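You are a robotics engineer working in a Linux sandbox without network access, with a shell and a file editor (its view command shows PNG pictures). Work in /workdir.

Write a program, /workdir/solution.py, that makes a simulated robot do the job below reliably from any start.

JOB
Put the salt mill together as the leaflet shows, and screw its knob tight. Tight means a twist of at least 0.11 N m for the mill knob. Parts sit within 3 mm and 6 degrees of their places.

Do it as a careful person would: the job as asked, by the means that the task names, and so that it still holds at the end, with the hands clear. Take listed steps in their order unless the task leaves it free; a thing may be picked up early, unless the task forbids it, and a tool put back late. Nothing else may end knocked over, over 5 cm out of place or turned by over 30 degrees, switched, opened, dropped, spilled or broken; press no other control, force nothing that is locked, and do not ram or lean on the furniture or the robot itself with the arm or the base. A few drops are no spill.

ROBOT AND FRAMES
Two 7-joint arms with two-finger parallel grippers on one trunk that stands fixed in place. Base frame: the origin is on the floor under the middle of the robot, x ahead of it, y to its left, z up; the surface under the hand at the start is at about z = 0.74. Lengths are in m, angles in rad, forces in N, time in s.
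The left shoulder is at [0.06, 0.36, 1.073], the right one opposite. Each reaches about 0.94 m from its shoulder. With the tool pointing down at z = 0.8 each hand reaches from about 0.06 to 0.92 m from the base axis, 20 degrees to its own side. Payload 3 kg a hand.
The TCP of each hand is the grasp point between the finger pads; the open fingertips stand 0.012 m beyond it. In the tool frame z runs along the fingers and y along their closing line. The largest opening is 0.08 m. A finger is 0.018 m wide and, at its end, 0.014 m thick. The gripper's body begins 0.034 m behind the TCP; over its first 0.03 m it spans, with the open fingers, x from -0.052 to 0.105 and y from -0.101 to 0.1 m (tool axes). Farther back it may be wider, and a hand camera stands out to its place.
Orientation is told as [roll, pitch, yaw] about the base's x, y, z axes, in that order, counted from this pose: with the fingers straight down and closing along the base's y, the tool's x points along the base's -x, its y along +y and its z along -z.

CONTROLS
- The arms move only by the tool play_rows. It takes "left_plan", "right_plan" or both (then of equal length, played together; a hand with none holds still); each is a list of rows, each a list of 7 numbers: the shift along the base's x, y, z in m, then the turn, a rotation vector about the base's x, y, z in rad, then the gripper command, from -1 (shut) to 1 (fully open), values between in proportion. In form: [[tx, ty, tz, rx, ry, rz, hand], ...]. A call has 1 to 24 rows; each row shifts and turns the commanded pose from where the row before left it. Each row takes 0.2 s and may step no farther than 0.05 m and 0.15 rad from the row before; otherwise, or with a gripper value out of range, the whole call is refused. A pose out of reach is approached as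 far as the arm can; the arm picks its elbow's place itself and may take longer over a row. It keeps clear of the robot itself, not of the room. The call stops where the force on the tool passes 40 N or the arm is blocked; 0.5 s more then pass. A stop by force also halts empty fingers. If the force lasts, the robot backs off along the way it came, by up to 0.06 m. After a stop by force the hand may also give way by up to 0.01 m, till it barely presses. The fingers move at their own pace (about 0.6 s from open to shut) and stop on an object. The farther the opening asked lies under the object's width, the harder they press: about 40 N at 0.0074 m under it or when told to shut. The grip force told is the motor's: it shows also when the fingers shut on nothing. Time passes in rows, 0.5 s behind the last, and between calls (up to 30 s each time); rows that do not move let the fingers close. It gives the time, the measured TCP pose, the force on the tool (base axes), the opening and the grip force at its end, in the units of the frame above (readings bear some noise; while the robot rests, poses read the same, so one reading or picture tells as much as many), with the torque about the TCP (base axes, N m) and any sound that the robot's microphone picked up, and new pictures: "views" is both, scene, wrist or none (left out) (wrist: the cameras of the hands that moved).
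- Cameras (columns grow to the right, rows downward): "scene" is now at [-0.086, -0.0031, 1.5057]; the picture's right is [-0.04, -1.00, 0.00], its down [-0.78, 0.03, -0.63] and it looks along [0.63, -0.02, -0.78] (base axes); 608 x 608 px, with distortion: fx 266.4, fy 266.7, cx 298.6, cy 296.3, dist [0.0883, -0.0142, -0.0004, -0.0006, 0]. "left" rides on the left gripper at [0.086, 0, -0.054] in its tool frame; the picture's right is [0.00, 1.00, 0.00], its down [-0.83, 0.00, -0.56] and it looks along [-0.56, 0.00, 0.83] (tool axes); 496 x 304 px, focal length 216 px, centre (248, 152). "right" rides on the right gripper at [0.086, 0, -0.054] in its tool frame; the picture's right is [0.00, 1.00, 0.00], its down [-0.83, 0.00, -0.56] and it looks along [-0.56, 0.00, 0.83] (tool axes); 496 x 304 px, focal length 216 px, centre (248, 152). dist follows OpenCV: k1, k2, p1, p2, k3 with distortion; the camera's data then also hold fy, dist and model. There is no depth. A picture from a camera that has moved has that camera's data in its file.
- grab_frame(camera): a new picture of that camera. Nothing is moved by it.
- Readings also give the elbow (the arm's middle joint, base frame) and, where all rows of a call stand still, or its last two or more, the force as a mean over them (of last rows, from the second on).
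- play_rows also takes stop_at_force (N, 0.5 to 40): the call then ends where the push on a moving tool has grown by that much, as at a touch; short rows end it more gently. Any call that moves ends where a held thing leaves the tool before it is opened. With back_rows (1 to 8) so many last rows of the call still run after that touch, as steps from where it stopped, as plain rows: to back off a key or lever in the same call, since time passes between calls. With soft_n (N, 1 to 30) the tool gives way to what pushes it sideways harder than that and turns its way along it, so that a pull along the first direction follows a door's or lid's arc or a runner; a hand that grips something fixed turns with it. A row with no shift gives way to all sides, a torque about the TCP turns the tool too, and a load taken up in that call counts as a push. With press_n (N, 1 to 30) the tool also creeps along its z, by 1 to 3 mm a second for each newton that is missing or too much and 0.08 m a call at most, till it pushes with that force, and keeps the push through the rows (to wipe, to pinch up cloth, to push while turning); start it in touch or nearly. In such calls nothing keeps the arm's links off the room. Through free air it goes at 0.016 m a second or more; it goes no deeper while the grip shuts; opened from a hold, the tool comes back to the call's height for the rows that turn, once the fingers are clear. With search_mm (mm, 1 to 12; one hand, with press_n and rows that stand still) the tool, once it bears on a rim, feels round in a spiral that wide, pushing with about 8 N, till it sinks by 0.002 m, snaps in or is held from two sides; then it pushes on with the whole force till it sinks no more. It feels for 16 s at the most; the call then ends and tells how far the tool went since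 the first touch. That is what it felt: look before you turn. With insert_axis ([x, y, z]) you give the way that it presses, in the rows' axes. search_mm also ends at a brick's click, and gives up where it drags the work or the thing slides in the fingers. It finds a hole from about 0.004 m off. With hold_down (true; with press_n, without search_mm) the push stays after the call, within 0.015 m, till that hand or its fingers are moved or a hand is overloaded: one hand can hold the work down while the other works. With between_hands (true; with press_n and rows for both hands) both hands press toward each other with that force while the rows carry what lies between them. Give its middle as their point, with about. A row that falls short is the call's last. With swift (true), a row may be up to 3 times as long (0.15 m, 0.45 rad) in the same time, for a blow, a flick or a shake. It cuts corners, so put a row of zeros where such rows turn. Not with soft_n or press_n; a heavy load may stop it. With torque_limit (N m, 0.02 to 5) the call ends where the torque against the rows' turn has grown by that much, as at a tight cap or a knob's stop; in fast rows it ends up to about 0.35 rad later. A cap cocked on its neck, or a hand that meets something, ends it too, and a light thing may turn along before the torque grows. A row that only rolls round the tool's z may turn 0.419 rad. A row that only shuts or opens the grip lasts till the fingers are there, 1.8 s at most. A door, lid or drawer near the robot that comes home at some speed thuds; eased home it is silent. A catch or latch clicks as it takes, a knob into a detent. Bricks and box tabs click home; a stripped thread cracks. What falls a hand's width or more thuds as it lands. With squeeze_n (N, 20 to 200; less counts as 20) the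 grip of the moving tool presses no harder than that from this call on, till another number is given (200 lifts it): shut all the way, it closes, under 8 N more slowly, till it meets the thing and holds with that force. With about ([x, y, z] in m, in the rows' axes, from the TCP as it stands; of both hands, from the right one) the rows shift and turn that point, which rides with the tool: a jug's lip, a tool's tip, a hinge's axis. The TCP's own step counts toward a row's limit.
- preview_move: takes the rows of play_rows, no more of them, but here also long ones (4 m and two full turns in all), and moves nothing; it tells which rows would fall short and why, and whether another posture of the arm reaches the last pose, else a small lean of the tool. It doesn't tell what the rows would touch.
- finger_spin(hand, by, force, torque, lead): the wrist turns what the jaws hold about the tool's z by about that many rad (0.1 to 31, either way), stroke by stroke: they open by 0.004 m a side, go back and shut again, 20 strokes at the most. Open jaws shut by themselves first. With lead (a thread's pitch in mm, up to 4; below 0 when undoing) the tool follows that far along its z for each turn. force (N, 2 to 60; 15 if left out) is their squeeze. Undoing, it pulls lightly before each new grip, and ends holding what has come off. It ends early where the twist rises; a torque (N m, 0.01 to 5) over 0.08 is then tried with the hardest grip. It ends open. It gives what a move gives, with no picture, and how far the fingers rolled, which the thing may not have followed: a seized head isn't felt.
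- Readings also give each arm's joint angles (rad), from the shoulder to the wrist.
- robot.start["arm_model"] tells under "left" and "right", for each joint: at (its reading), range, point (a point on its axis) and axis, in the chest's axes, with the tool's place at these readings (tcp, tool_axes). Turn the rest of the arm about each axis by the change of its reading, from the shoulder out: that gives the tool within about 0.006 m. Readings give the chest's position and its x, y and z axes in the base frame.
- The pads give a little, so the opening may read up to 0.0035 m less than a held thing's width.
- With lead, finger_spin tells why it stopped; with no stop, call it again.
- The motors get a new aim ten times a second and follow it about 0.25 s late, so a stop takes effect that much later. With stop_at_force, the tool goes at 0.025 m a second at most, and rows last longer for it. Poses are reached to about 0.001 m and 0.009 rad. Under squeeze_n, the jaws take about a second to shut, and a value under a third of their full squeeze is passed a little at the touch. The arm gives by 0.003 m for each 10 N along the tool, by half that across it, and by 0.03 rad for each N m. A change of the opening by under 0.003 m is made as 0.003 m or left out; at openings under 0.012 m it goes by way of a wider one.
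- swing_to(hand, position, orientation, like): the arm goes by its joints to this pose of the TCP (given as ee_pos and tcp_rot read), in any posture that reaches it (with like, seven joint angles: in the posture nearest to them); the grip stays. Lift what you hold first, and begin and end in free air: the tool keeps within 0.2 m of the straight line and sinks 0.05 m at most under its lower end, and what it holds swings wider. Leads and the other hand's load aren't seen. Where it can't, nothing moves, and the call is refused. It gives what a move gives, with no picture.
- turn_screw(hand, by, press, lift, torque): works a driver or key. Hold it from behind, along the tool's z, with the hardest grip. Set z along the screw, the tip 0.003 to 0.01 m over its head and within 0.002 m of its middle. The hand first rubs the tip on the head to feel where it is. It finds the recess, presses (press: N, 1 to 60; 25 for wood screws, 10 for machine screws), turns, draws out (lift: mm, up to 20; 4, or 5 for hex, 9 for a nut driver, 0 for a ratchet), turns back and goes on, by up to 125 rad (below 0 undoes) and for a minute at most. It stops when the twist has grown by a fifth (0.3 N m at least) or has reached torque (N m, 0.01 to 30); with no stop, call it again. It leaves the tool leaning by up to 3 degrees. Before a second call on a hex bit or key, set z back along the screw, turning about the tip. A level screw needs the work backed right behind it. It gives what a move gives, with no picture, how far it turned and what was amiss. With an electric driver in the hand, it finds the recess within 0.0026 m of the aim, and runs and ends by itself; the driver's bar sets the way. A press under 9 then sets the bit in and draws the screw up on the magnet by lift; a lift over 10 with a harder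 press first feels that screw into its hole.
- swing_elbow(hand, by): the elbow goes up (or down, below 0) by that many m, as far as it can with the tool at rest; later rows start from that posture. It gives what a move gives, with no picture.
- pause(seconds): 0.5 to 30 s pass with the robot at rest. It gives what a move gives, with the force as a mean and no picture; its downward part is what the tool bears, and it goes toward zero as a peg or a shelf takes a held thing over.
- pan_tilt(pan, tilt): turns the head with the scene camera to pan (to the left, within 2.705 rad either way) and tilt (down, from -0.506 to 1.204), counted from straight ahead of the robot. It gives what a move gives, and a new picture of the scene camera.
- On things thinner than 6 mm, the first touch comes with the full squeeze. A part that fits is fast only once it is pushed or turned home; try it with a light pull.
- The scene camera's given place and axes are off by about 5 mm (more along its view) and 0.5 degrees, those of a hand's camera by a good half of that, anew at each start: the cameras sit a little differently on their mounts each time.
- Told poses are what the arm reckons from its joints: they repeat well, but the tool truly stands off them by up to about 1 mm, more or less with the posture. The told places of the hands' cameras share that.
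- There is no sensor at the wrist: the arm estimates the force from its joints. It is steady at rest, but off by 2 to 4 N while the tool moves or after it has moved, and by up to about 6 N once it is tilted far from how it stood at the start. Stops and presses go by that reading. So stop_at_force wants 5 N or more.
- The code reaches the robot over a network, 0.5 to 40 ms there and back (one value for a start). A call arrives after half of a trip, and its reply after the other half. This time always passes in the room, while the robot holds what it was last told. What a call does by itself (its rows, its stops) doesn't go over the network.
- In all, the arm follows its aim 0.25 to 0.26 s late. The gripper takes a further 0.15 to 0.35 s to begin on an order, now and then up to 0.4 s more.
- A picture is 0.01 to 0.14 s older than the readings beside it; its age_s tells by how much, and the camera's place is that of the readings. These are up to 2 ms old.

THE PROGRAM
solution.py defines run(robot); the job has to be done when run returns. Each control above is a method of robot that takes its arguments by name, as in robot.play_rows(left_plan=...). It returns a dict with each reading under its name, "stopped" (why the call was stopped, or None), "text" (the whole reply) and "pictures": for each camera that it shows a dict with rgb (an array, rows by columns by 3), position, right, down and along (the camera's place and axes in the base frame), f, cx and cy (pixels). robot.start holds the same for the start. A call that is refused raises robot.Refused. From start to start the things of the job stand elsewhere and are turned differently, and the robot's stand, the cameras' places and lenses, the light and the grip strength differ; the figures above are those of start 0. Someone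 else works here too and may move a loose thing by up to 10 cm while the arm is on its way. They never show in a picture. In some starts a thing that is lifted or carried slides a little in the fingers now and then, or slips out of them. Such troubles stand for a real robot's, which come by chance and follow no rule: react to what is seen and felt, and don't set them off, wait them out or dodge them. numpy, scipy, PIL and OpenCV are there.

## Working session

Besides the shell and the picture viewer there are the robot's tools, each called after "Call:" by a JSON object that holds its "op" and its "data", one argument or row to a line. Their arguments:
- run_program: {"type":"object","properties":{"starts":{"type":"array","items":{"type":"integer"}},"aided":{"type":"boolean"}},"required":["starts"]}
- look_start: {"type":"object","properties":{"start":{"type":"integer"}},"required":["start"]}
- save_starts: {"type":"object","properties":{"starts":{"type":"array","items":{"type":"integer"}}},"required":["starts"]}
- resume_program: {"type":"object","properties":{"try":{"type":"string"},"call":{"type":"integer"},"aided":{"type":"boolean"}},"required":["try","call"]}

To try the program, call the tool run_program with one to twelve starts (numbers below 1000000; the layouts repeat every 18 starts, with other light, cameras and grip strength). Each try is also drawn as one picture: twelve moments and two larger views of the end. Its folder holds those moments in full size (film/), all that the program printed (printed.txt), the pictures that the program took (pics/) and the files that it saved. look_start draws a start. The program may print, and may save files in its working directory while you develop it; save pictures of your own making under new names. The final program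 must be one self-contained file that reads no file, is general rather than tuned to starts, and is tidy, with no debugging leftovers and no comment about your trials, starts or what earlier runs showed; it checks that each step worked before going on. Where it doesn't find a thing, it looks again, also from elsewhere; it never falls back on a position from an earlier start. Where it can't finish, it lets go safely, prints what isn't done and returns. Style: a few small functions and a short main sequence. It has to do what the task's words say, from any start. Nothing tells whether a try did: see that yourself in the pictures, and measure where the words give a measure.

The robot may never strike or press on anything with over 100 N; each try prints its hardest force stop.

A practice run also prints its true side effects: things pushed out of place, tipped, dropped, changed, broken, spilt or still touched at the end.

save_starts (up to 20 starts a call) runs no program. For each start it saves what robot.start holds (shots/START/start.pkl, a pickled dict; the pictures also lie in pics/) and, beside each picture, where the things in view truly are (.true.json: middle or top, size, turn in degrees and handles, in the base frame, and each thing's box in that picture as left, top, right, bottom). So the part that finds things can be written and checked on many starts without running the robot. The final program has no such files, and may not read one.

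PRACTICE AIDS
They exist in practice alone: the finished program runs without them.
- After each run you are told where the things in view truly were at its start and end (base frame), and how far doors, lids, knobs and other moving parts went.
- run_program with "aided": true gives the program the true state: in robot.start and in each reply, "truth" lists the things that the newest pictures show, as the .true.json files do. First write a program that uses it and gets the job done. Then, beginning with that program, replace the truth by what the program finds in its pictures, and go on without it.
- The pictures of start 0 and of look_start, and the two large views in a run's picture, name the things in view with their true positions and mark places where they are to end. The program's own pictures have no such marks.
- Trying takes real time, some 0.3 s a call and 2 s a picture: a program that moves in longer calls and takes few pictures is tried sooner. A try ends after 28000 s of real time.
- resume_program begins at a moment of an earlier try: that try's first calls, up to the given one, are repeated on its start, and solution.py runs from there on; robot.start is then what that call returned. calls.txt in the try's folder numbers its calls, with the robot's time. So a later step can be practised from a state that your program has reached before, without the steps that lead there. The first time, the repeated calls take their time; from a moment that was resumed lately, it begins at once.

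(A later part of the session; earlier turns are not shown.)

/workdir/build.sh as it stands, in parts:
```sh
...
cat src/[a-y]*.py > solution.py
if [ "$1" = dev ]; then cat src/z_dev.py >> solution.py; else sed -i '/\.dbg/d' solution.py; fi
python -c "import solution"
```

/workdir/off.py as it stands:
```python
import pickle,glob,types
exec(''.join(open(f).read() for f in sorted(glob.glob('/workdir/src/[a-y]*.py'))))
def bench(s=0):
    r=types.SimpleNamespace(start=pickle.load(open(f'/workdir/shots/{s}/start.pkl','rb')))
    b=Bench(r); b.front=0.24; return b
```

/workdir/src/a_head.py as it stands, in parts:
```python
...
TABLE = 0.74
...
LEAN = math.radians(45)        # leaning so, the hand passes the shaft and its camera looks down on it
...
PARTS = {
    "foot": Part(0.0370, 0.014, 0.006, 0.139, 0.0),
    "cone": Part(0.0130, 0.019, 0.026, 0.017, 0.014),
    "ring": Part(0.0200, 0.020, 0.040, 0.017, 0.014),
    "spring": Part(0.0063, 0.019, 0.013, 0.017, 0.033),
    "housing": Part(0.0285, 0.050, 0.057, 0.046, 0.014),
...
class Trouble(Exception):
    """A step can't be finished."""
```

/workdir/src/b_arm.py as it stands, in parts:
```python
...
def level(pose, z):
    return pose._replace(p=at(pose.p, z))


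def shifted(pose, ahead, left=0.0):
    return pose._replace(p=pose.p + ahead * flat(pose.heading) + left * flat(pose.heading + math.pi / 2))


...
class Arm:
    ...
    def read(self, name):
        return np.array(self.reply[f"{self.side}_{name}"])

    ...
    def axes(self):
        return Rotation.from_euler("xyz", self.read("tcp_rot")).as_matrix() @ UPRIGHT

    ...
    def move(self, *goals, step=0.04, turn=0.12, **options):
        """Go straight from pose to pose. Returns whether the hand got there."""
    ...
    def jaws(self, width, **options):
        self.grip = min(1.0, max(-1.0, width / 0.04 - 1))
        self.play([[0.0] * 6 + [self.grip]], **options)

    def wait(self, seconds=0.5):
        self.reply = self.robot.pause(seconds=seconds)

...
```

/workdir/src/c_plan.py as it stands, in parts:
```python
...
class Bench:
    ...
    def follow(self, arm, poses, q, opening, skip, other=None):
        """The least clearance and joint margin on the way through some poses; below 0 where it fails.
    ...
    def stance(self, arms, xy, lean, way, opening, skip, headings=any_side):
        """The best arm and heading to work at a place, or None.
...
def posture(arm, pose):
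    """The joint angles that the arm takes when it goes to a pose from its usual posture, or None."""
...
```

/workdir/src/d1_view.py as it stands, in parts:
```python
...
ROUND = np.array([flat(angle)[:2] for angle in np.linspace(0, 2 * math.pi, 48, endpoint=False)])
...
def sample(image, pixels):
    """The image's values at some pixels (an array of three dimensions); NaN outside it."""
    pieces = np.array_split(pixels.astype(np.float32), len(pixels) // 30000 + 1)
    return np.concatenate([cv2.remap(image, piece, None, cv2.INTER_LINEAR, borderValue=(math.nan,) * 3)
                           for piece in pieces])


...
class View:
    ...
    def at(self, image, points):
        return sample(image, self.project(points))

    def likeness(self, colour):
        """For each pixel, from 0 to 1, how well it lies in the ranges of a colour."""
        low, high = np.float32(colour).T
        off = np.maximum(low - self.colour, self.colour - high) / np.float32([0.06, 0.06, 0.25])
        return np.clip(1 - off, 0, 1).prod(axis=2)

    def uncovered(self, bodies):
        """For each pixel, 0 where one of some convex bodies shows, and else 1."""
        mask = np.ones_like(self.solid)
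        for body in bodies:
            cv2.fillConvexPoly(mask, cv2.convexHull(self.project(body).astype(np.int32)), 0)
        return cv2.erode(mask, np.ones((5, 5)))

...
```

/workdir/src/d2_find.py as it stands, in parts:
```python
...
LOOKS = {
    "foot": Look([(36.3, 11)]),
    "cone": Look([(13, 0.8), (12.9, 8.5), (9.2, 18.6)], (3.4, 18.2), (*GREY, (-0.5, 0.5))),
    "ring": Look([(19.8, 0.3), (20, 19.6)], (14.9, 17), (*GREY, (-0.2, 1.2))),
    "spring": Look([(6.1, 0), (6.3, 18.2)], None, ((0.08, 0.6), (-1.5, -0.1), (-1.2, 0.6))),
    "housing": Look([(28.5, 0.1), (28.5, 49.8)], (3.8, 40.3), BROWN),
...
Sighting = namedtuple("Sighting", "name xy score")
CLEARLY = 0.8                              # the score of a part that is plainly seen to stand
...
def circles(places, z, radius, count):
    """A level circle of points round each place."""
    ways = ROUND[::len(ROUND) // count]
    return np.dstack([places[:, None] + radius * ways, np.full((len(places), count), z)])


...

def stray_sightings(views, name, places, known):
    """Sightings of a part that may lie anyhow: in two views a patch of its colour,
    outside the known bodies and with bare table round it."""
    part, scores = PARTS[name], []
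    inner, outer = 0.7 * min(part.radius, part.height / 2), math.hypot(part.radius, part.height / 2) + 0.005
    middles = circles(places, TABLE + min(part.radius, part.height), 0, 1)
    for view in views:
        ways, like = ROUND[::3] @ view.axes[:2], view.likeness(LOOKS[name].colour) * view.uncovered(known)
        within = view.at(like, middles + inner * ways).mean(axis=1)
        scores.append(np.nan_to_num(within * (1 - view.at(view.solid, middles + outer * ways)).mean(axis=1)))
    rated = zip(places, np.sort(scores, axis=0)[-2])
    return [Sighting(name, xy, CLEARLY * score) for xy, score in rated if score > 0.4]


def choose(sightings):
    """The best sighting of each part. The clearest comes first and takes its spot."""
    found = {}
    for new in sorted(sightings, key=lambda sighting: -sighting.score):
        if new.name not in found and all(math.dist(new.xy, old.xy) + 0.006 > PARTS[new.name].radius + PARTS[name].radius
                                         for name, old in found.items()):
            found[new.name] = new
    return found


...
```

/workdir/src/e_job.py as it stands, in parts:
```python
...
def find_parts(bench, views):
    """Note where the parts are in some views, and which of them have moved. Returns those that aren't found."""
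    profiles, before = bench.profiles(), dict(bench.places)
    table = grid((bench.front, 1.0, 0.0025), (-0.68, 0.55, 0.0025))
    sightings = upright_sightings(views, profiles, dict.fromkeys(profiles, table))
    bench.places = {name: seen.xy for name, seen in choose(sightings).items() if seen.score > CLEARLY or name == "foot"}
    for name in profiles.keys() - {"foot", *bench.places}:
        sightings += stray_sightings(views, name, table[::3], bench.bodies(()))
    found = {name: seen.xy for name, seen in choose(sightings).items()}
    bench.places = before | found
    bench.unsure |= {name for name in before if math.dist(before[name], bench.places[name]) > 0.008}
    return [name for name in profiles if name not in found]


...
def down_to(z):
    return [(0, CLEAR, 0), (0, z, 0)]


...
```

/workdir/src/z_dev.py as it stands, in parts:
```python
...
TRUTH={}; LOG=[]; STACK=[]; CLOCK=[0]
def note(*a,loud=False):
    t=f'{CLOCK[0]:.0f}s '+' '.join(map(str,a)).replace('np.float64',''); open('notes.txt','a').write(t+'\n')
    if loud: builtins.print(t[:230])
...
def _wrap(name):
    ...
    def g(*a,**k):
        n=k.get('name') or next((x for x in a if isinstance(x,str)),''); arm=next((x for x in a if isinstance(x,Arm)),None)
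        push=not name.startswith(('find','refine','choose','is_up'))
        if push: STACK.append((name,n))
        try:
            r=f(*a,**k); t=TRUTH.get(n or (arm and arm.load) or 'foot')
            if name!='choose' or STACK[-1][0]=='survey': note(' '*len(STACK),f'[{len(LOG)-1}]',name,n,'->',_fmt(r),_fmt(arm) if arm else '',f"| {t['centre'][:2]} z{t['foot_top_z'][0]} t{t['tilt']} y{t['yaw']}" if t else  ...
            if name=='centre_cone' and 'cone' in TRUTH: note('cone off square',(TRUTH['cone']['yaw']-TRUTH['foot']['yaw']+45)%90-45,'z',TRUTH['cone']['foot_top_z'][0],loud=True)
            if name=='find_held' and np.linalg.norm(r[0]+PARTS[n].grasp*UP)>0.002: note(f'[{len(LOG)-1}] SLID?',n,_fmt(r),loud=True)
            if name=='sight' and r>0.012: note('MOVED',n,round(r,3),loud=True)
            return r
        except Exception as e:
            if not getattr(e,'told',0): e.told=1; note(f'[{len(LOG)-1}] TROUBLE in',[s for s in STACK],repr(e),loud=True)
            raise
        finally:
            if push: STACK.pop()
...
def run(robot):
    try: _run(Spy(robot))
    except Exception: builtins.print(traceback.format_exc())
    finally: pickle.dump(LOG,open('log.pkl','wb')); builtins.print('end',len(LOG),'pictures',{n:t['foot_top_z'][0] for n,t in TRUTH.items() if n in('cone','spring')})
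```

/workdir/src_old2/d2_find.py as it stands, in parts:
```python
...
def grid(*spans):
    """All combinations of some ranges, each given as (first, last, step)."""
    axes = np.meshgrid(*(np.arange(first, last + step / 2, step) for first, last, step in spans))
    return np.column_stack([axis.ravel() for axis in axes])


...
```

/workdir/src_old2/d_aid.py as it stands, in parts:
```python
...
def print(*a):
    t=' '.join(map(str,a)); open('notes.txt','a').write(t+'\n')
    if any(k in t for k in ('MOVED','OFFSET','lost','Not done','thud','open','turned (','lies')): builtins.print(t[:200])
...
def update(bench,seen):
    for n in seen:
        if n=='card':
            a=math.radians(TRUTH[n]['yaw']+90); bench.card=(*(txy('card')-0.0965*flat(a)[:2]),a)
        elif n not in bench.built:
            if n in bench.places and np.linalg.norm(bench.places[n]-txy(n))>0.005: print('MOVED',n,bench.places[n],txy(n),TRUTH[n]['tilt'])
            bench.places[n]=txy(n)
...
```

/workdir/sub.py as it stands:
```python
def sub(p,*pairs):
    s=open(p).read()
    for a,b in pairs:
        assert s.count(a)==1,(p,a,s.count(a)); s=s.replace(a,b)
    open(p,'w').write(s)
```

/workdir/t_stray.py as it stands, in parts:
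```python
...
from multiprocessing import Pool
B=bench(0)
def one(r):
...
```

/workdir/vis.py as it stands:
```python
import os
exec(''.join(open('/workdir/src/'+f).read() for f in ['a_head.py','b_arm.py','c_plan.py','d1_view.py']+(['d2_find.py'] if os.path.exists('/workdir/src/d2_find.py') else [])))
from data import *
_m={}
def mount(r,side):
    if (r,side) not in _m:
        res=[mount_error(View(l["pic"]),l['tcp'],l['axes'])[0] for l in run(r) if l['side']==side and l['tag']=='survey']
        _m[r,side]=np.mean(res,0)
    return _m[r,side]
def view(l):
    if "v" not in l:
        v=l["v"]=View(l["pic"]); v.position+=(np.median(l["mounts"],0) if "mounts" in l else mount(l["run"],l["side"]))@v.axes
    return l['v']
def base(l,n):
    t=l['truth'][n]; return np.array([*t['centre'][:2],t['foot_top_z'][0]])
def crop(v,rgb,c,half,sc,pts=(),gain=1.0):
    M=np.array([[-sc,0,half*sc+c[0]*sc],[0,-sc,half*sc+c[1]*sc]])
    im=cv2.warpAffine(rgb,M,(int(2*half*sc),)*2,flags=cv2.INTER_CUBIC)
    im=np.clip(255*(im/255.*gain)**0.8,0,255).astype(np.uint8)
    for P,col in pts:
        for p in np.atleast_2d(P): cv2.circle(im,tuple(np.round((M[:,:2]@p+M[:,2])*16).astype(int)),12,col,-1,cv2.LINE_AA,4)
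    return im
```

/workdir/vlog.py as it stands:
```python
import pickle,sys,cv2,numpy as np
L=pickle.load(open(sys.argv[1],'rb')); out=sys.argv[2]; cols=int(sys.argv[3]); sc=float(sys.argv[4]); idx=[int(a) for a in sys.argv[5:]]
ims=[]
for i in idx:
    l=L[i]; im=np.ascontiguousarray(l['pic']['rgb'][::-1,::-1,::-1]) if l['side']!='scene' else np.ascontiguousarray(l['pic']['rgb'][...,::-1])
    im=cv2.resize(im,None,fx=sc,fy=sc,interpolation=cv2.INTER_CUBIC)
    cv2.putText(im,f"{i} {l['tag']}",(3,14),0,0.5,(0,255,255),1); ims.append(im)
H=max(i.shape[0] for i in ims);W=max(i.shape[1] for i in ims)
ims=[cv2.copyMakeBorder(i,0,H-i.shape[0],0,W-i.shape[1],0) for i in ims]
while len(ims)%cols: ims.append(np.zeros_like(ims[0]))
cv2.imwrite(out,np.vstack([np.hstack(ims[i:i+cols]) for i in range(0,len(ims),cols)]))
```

```bash
cd /workdir && sed -i "s/^B=bench(0)/from data import run\nB=bench(0)/; s/Pool(4)/Pool(2)/" t_stray.py && timeout 570 python t_stray.py 025 031 033 035_start110 | cut -c1-260
```

```text
025_start13 14 4 card [ 0.84 -0.1  -0.  ] | 
025_start14 12 10 card [ 0.83 -0.14 -0.03] | 
025_start14 69 4 card [ 0.83 -0.15 -0.04] | 

025_start16 26 10 card [ 0.88 -0.08  0.03] | ring(built) up - blob 0.43/306 [ 0.74 -0.1 ] | housing t90 up - blob 0.62/22 [ 0.87 -0.32]
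025_start16 36 10 card [ 0.88 -0.08  0.03] | ring(built) up - blob 0.44/307 [ 0.75 -0.09] | housing t90 up - blob 0.62/22 [ 0.87 -0.32]
025_start16 46 4 card [ 0.88 -0.08  0.02] | housing t90 up - blob 0.56/17 [ 0.86 -0.31]
025_start17 26 4 card [ 0.8  -0.04  0.19] | 
025_start8 20 4 card [ 0.81 -0.12 -0.11] | 
025_start8 32 4 card [ 0.81 -0.12 -0.11] | 
031_start14 13 4 card [ 0.83 -0.15 -0.03] | 
031_start14 56 10 card [ 0.83 -0.15 -0.03] | cone(built) up - blob 0.75/536 [ 0.81 -0.35] | ring(built) up - blob 0.76/528 [ 0.8  -0.35] | plate(built) up - blob 0.62/390 [ 0.78 -0.19] | head(built) up - blob 0.41/665 [ 0.24 -0.48] | knob t90 up 0.57/1 blob 0.
031_start14 66 4 card [ 0.83 -0.14 -0.03] | knob t90 up - blob -
031_start14 70 4 card [ 0.83 -0.14 -0.03] | cone(built) up - blob 0.46/536 [ 0.8  -0.35] | ring(built) up - blob 0.42/532 [ 0.8  -0.35] | head(built) up - blob 0.42/572 [ 0.24 -0.37] | knob t90 up 0.55/1 blob 0.56/4 [ 0.81 -0.35]
031_start14 75 10 card [ 0.83 -0.14 -0.03] | cone(built) up - blob 0.75/536 [ 0.81 -0.35] | ring(built) up - blob 0.56/605 [ 0.36 -0.46] | plate(built) up - blob 0.62/626 [ 0.78 -0.46] | head(built) up - blob 0.41/693 [ 0.24 -0.51] | knob t90 up 0.59/1 blob 0.
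031_start14 85 4 card [ 0.83 -0.14 -0.04] | cone(built) up - blob 0.45/539 [ 0.81 -0.35] | ring(built) up - blob 0.44/534 [ 0.8  -0.35] | knob t90 up 0.58/1 blob 0.49/4 [ 0.81 -0.35]
031_start17 62 10 card [ 0.8  -0.04  0.18] | head(built) up - blob 0.43/443 [ 0.24 -0.41]
033_start3 25 10 card [ 0.82 -0.14  0.04] | cone t113 up 0.71/148 blob 1.00/143 [0.34 0.05] | housing t90 up - blob 1.00/3 [ 0.45 -0.05] | barrel t90 up 0.71/7 blob 0.65/17 [0.62 0.05]
033_start9 22 10 card [ 0.8  -0.07  0.08] | cone t90 up - blob 0.92/73 [ 0.47 -0.1 ] | ring t90 up 0.77/4 blob 0.99/4 [0.36 0.24] | housing t90 up - blob 0.99/240 [ 0.58 -0.02] | barrel t90 up 0.72/8 blob 0.70/6 [ 0.58 -0.02]
035_start110 8 4 card [ 0.78 -0.   -0.08] | 
035_start110 50 4 card [ 0.78 -0.   -0.07] | 
035_start110 56 4 card [ 0.78 -0.   -0.07] | 
035_start110 77 10 card [ 0.78 -0.   -0.07] | cone(built) up - blob 0.40/294 [ 0.74 -0.09] | ring(built) up - blob 0.49/290 [ 0.74 -0.09] | plate(built) up - blob 0.44/245 [ 0.69 -0.09] | head(built) up - blob 0.42/362 [0.24 0.28] | knob(built) up - blob 0.42/
035_start110 93 10 card [ 0.78 -0.   -0.08] | cone(built) up - blob 0.46/295 [ 0.74 -0.09] | ring(built) up - blob 0.45/295 [ 0.74 -0.09] | plate(built) up - blob 0.47/190 [ 0.29 -0.09] | head(built) up - blob 0.43/368 [0.24 0.29] | knob(built) up - blob 0.47/
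035_start110 108 10 card [ 0.78 -0.   -0.07] | cone(built) up - blob 0.51/298 [ 0.74 -0.09] | ring(built) up - blob 0.53/291 [ 0.74 -0.09] | plate(built) up - blob 0.53/246 [ 0.69 -0.09] | head(built) up - blob 0.41/413 [ 0.24 -0.35] | knob(built) up - blob 0.
035_start110 123 10 card [ 0.78 -0.   -0.08] | cone(built) up - blob 0.48/296 [ 0.74 -0.09] | ring(built) up - blob 0.47/288 [ 0.73 -0.09] | plate(built) up - blob 0.45/245 [ 0.69 -0.09] | head(built) up - blob 0.40/425 [ 0.24 -0.37] | knob(built) up - blob 0.
035_start110 139 10 card [ 0.78 -0.   -0.07] | cone(built) up - blob 0.44/296 [ 0.74 -0.09] | ring(built) up - blob 0.53/292 [ 0.74 -0.09] | plate(built) up - blob 0.48/176 [ 0.31 -0.09] | head(built) up - blob 0.41/425 [ 0.24 -0.37] | knob(built) up - blob 0.
```

```bash
cd /workdir && python - <<'EOF'
s=open('src/d2_find.py').read()
a=s.index('def stray_sightings'); b=s.index('def choose(')
s=s[:a]+'''def stray_sightings(views, name, places, known):
    """Sightings of a part that may lie anyhow: a patch of its colour with bare table round it,
    in most of the views in which no known body hides the place."""
    part, scores = PARTS[name], []
    inner, outer = 0.7 * min(part.radius, part.height / 2), math.hypot(part.radius, part.height / 2) + 0.005
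    middles = circles(places, TABLE + min(part.radius, part.height), 0, 1)
    for view in views:
        ways = ROUND[::3] @ view.axes[:2]
        within = view.at(view.likeness(LOOKS[name].colour), middles + inner * ways).mean(axis=1)
        bare = np.nan_to_num(1 - view.at(view.solid, middles + outer * ways)).mean(axis=1)
        scores.append(np.where(view.at(view.uncovered(known), middles)[:, 0] > 0.5, within * bare, math.nan))
    seen = np.isfinite(scores).sum(axis=0) >= 2
    rated = zip(places[seen], np.nanmedian(np.array(scores)[:, seen], axis=0))
    return [Sighting(name, xy, CLEARLY * score) for xy, score in rated if score > 0.47]


'''+s[b:]
open('src/d2_find.py','w').write(s)
EOF
sed -i 's/score > 0.47\]/score > 0.35]/' src/d2_find.py; timeout 570 python t_stray.py 025_start16 031 033 035_start110 | sed 's/(built) up -/*/g; s/card \[[^]]*\]//' | cut -c1-260;  sed -i 's/score > 0.35\]/score > 0.47]/' src/d2_find.py
```

```text
025_start16 26 10  | housing t90 up - blob 0.51/13 [ 0.86 -0.31]
025_start16 36 10  | housing t90 up - blob 0.50/15 [ 0.86 -0.31]
025_start16 46 4  | housing t90 up - blob 0.56/17 [ 0.86 -0.31]
031_start14 13 4  | 
031_start14 56 10  | cone* blob 0.78/536 [ 0.81 -0.35] | ring* blob 0.62/532 [ 0.81 -0.35] | plate* blob 0.61/315 [0.81 0.29] | head* blob 0.41/665 [ 0.24 -0.48] | knob t90 up 0.57/1 blob 0.80/4 [ 0.81 -0.35]
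031_start14 66 4  | cone* blob 0.46/536 [ 0.81 -0.35] | knob t90 up - blob 0.47/1 [ 0.81 -0.35]
031_start14 70 4  | cone* blob 0.62/539 [ 0.81 -0.35] | ring* blob 0.59/535 [ 0.81 -0.35] | head* blob 0.42/572 [ 0.24 -0.37] | knob t90 up 0.55/1 blob 0.71/4 [ 0.81 -0.35]
031_start14 75 10  | cone* blob 0.70/536 [ 0.81 -0.35] | ring* blob 0.56/605 [ 0.36 -0.46] | plate* blob 0.62/626 [ 0.78 -0.46] | head* blob 0.42/672 [ 0.24 -0.49] | knob t90 up 0.59/1 blob 0.67/4 [ 0.81 -0.35]
031_start14 85 4  | cone* blob 0.61/539 [ 0.81 -0.35] | ring* blob 0.56/534 [ 0.8  -0.35] | knob t90 up 0.58/1 blob 0.70/4 [ 0.81 -0.35]
031_start17 62 10  | head* blob 0.38/352 [0.24 0.3 ]
033_start3 25 10  | cone t113 up 0.71/148 blob 0.92/142 [0.34 0.05] | housing t90 up - blob 0.95/2 [ 0.45 -0.04] | barrel t90 up 0.71/7 blob 0.54/19 [0.59 0.07]
033_start9 22 10  | cone t90 up - blob 0.89/75 [ 0.46 -0.1 ] | ring t90 up 0.77/4 blob 0.84/359 [ 0.47 -0.1 ] | housing t90 up - blob 0.92/239 [ 0.58 -0.02] | barrel t90 up 0.72/8 blob 0.55/17 [ 0.57 -0.03]
035_start110 8 4  | 
035_start110 50 4  | 
035_start110 56 4  | 
035_start110 77 10  | head* blob 0.42/386 [0.24 0.31]
035_start110 93 10  | head* blob 0.43/374 [0.24 0.3 ]
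035_start110 108 10  | head* blob 0.39/374 [0.24 0.3 ]
035_start110 123 10  | head* blob 0.40/380 [0.24 0.31]
035_start110 139 10  | plate* blob 0.36/630 [ 0.31 -0.62] | head* blob 0.41/374 [0.24 0.3 ]
```

```bash
cd /workdir && python - <<'EOF'
from sub import sub
sub('src/d2_find.py',('score > 0.47]','score > 0.43]'))
sub('src/e_job.py',('grid((bench.front, 1.0','grid((bench.front + 0.02, 1.0'))
sub('src/z_dev.py',("{n:t['foot_top_z'][0] for n,t in TRUTH.items() if n in('cone','spring')})","{n:(t['foot_top_z'][0],t['tilt']) for n,t in TRUTH.items() if n in('cone','spring') or (t['tilt']>3 and n!='card')})"),
("            if name=='sight' and","            if name=='examine': note(f'[{len(LOG)-1}] examine',n,r.round(2),'truth',(t['centre'],t['tilt'],t['yaw']) if n in LOG[-1]['seen'] else None,loud=True)\n            if name=='feel_knob': note('feel',round(r,4),loud=True)\n            if name=='sight' and"))
EOF
cat > body_drop.py <<'EOF'
import random
_fetch=fetch; DROP={}
def fetch(bench,name):
    if not DROP:
        rnd=random.Random(int(1e4*bench.places['knob'][0])); names=rnd.sample(list(PARTS)[1:],NDROP)
        DROP.update({n:rnd.choice([0,-.5,-.5]) for n in names}); DROP['x']=0; note('DROPS',DROP,loud=True)
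    arm=_fetch(bench,name)
    if name in DROP:
        lean=DROP.pop(name); here=arm.pose
        for l in (lean,0,.3):
            if min(bench.follow(arm,[here,here._replace(lean=l)],arm.joints,.08,[name]))>.01: arm.move(here._replace(lean=l)); break
        arm.jaws(arm.width+.012); arm.load=None; arm.wait(2)
        raise Trouble('injected drop')
    return arm
NDROP=4
EOF
./dbg.sh body_drop.py
```

```text
(no output)
```

Call:
{"op": "run_program", "data": {
  "starts": [113,114,115],
  "aided": true
}}

```text
start 113: the program ran to its end; ended at 1712 s after 1019 calls; force stops 0; side effects: none; picture: runs/037_start113/film.png
truly, at the start (base frame, m): mill foot middle [0.697, -0.2, 0.821], turned -94.0 degrees; grinding cone middle [0.739, 0.313, 0.749], turned -64.0 degrees; grinding ring middle [0.47, -0.219, 0.75], turned -25.0 degrees; mill spring middle [0.57, -0.125, 0.749], turned -1.0 degrees; mill housing middle [0.719, -0.324, 0.765], turned -122.0 degrees; clear barrel middle [0.728, -0.083, 0.77], turned 121.0 degrees; barrel plate middle [0.87, -0.44, 0.747], turned -173.0 degrees; mill head middle [0.733, 0.119, 0.753], turned 3.0 degrees; mill knob middle [0.622, -0.269, 0.749], turned 15.0 degrees; salt mill leaflet middle [0.896, -0.12, 0.873], turned -88.0 degrees
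truly, at the end (base frame, m): mill foot middle [0.461, -0.001, 0.821], turned -51.0 degrees; grinding ring middle [0.46, -0.001, 0.764], turned 127.0 degrees; mill housing middle [0.461, -0.001, 0.779], turned -149.0 degrees; clear barrel middle [0.461, -0.001, 0.827], turned 124.0 degrees; barrel plate middle [0.742, -0.647, 0.747], turned -128.0 degrees; mill head middle [0.46, -0.001, 0.87], turned 158.0 degrees; mill knob middle [0.461, -0.001, 0.901], turned 152.0 degrees
 0.754
161s     play_rows ['heard: thud']
163s [13] TROUBLE in [('put_on', 'ring')] Trouble('injected drop')
212s [18] examine ring [0. 0. 1.] truth None
290s     play_rows ['heard: thud']
293s [26] TROUBLE in [('put_on', 'spring')] Trouble('injected drop')
340s [31] examine spring [-0.94 -0.34  0.  ] truth ([0.53, 0.07, 0.746], 90, -71.0)
382s [32] examine spring [0. 0. 1.] truth None
456s     play_rows ['heard: thud']
459s [40] TROUBLE in [('put_on', 'housing')] Trouble('injected drop')
543s [51] examine housing [0.17 0.98 0.  ] truth ([0.692, -0.458, 0.769], 90, 168.0)
593s [52] TROUBLE in [('put_on', 'housing'), ('set_upright', 'housing'), ('examine', 'housing'), ('look_aslant', '')] Trouble('there is no room to look from the side')
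646s [58] examine housing [-0. -0. -1.] truth None
698s [60] examine housing [-0.82 -0.57  0.  ] truth ([0.467, -0.216, 0.769], 90, 124.0)
752s [61] TROUBLE in [('put_on', 'housing'), ('set_upright', 'housing'), ('examine', 'housing'), ('look_aslant', '')] Trouble('there is no room to look from the side')
804s [67] examine housing [0. 0. 1.] truth ([0.545, 0.212, 0.765], 0, -152.0)
932s     play_rows ['heard: thud']
934s [81] TROUBLE in [('put_on', 'plate')] Trouble('injected drop')
973s SWING right [ 0.33 -0.62  1.1 ] [-0.66 -0.56 -0.1   2.54 -0.06  1.16 -0.02] [-0.67 -0.56 -0.09  2.54 -0.05  1.16 -0.02] []
994s SWING left [0.33 0.62 1.1 ] [-0.55 -0.57 -0.2   2.54 -0.11  1.16  0.04] [-0.55 -0.57 -0.19  2.54 -0.11  1.17  0.03] []
1025s [93] TROUBLE in [('check_seat', 'plate')] Trouble("the plate isn't seen on its seat")
1084s SWING left [0.33 0.62 1.1 ] [-0.54 -0.57 -0.2   2.54 -0.12  1.17  0.04] [-0.55 -0.57 -0.19  2.54 -0.11  1.17  0.03] []
1114s [105] TROUBLE in [('check_seat', 'plate')] Trouble("the plate isn't seen on its seat")
1170s SWING left [0.33 0.62 1.1 ] [-0.54 -0.58 -0.2   2.54 -0.12  1.16  0.04] [-0.55 -0.57 -0.19  2.54 -0.11  1.17  0.03] []
1194s [117] TROUBLE in [('check_seat', 'plate')] Trouble("the plate isn't seen on its seat")
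1251s SWING left [0.33 0.62 1.1 ] [-0.55 -0.58 -0.2   2.54 -0.12  1.17  0.04] [-0.55 -0.57 -0.19  2.54 -0.11  1.17  0.03] []
1275s [129] TROUBLE in [('check_seat', 'plate')] Trouble("the plate isn't seen on its seat")
1331s SWING left [0.33 0.62 1.1 ] [-0.55 -0.57 -0.2   2.54 -0.12  1.17  0.03] [-0.55 -0.57 -0.19  2.54 -0.11  1.17  0.03] []
1508s feel 0.0068
1695s feel 0.0007
end 156 pictures {'cone': (0.754, 0), 'ring': (0.754, 180), 'spring': (0.773, 180), 'plate': (0.74, 180)}

start 114: the program ran to its end; ended at 614 s after 384 calls; force stops 0; side effects: none; picture: runs/037_start114/film.png
truly, at the start (base frame, m): mill foot middle [0.561, 0.017, 0.821], turned 25.0 degrees; grinding cone middle [0.817, 0.229, 0.749], turned -19.0 degrees; grinding ring middle [0.614, -0.167, 0.75], turned 76.0 degrees; mill spring middle [0.647, -0.263, 0.749], turned -81.0 degrees; mill housing middle [0.724, -0.061, 0.765], turned 59.0 degrees; clear barrel middle [0.717, 0.036, 0.77], turned 75.0 degrees; barrel plate middle [0.737, -0.39, 0.747], turned -69.0 degrees; mill head middle [0.558, 0.201, 0.753], turned -59.0 degrees; mill knob middle [0.647, -0.305, 0.749], turned 49.0 degrees
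truly, at the end (base frame, m): mill foot middle [0.56, 0.018, 0.821], turned 35.0 degrees; grinding cone middle [0.637, 0.5, 0.752], turned 33.0 degrees; grinding ring middle [0.614, -0.167, 0.75], turned 76.0 degrees; mill spring middle [0.647, -0.263, 0.749], turned -81.0 degrees; mill housing middle [0.724, -0.061, 0.765], turned 59.0 degrees; clear barrel middle [0.717, 0.036, 0.77], turned 75.0 degrees; barrel plate middle [0.737, -0.39, 0.747], turned -69.0 degrees; mill head middle [0.558, 0.201, 0.753], turned -59.0 degrees; mill knob middle [0.647, -0.305, 0.749], turned 49.0 degrees
27s DROPS {'head': -0.5, 'housing': -0.5, 'cone': -0.5, 'plate': -0.5, 'x': 0}
60s     play_rows ['heard: thud']
63s [5] TROUBLE in [('put_on', 'cone')] Trouble('injected drop')
124s SWING left [0.33 0.62 1.1 ] [-0.58 -0.57 -0.17  2.54 -0.1   1.16  0.02] [-0.58 -0.57 -0.16  2.54 -0.09  1.16  0.02] []
175s [16] TROUBLE in [('centre_cone', '')] Trouble("the cone isn't felt on the shaft")
237s SWING left [0.33 0.62 1.1 ] [-0.58 -0.57 -0.17  2.54 -0.1   1.16  0.02] [-0.58 -0.57 -0.16  2.54 -0.09  1.16  0.02] []
287s [27] TROUBLE in [('centre_cone', '')] Trouble("the cone isn't felt on the shaft")
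352s SWING left [0.33 0.62 1.1 ] [-0.58 -0.57 -0.17  2.54 -0.1   1.16  0.02] [-0.58 -0.57 -0.16  2.54 -0.09  1.16  0.02] []
393s [38] TROUBLE in [('centre_cone', '')] Trouble("the cone isn't felt on the shaft")
453s SWING left [0.33 0.62 1.1 ] [-0.58 -0.57 -0.17  2.54 -0.1   1.17  0.02] [-0.58 -0.57 -0.16  2.54 -0.09  1.16  0.02] []
485s [50] examine cone [0. 0. 1.] truth ([0.637, 0.5, 0.752], 109, 33.0)
491s [51] TROUBLE in [('put_on', 'cone'), ('pick', 'cone'), ('approach', 'cone'), ('sight', 'cone')] Trouble("the cone isn't where it was")
547s SWING left [0.33 0.62 1.1 ] [-0.57 -0.57 -0.17  2.54 -0.1   1.17  0.02] [-0.58 -0.57 -0.16  2.54 -0.09  1.16  0.02] []
601s [62] TROUBLE in [('centre_cone', '')] Trouble("the cone isn't felt on the shaft")
Stopped, as the cone isn't felt on the shaft. Not done: fit the cone; fit the ring; fit the spring; fit the housing; fit the barrel; fit the plate; fit the head; fit the knob.
end 63 pictures {'cone': (0.733, 109), 'spring': (0.74, 0)}

start 115: the program ran to its end; ended at 770 s after 529 calls; force stops 0; side effects: none; picture: runs/037_start115/film.png
truly, at the start (base frame, m): mill foot middle [0.595, -0.153, 0.821], turned -15.0 degrees; grinding cone middle [0.756, -0.081, 0.749], turned 171.0 degrees; grinding ring middle [0.762, 0.053, 0.75], turned 17.0 degrees; mill spring middle [0.796, 0.183, 0.749], turned -102.0 degrees; mill housing middle [0.856, -0.372, 0.765], turned 58.0 degrees; clear barrel middle [0.858, 0.102, 0.77], turned 58.0 degrees; barrel plate middle [0.716, -0.252, 0.747], turned -89.0 degrees; mill head middle [0.664, 0.002, 0.753], turned -49.0 degrees; mill knob middle [0.723, -0.366, 0.749], turned -10.0 degrees
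truly, at the end (base frame, m): mill foot middle [0.463, 0.0, 0.821], turned -11.0 degrees; grinding cone middle [0.462, 0.0, 0.763], turned 170.0 degrees; grinding ring middle [0.463, 0.001, 0.764], turned 32.0 degrees; mill spring middle [0.463, -0.001, 0.782], turned -137.0 degrees; mill housing middle [0.419, 0.577, 0.769], turned 107.0 degrees; clear barrel middle [0.858, 0.102, 0.77], turned 58.0 degrees; barrel plate middle [0.716, -0.252, 0.747], turned -89.0 degrees; mill head middle [0.664, 0.002, 0.753], turned -49.0 degrees; mill knob middle [0.723, -0.366, 0.749], turned -10.0 degrees
63s DROPS {'knob': -0.5, 'head': -0.5, 'ring': -0.5, 'barrel': -0.5, 'x': 0}
122s     play_rows ['stopped in row 1 (right hand): the held thing left the tool; the commanded pose is now the measured one']
135s cone off square 1.0 z 0.754
157s     play_rows ['heard: thud']
160s [13] TROUBLE in [('put_on', 'ring')] Trouble('injected drop')
200s [18] examine ring [0. 0. 1.] truth ([0.764, -0.124, 0.75], 0, 17.0)
227s [22] SLID? ring ([ 0.0004 -0.0006 -0.0239], 0.5601)
229s [23] SLID? ring ([ 0.0001 -0.0006 -0.0237], 0.5645)
280s [28] SLID? spring ([ 0.0003  0.0005 -0.0208], 0.6607)
328s     play_rows ['heard: thud', 'stopped in row 11 (right hand): the held thing left the tool; the commanded pose is now the measured one']
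328s [32] TROUBLE in [('put_on', 'housing'), ('come_to_mill', '')] Trouble('the right hand is stopped on its way')
414s [44] TROUBLE in [('check_seat', 'housing')] Trouble("the housing isn't seen on its seat")
473s SWING left [0.33 0.62 1.1 ] [-0.54 -0.57 -0.2   2.54 -0.12  1.17  0.04] [-0.54 -0.57 -0.2   2.54 -0.12  1.17  0.03] []
503s [56] TROUBLE in [('check_seat', 'housing')] Trouble("the housing isn't seen on its seat")
542s SWING right [ 0.33 -0.62  1.1 ] [-0.64 -0.56 -0.11  2.54 -0.07  1.16 -0.01] [-0.66 -0.56 -0.1   2.54 -0.06  1.16 -0.02] []
561s SWING left [0.33 0.62 1.1 ] [-0.54 -0.58 -0.21  2.54 -0.12  1.17  0.04] [-0.54 -0.57 -0.2   2.54 -0.12  1.17  0.03] []
586s [68] TROUBLE in [('check_seat', 'housing')] Trouble("the housing isn't seen on its seat")
642s SWING left [0.33 0.62 1.1 ] [-0.53 -0.57 -0.21  2.54 -0.12  1.17  0.04] [-0.54 -0.57 -0.2   2.54 -0.12  1.17  0.03] []
671s [79] TROUBLE in [('check_seat', 'housing'), ('come_to_mill', ''), ('sight', 'foot')] Trouble("the foot isn't where it was")
727s SWING left [0.33 0.62 1.1 ] [-0.54 -0.57 -0.2   2.54 -0.12  1.17  0.04] [-0.54 -0.57 -0.2   2.54 -0.12  1.17  0.03] []
760s [91] TROUBLE in [('check_seat', 'housing')] Trouble("the housing isn't seen on its seat")
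Stopped, as the housing isn't seen on its seat. Not done: fit the housing; fit the barrel; fit the plate; fit the head; fit the knob.
end 92 pictures {'cone': (0.754, 0), 'spring': (0.773, 0), 'housing': (0.729, 90)}
```

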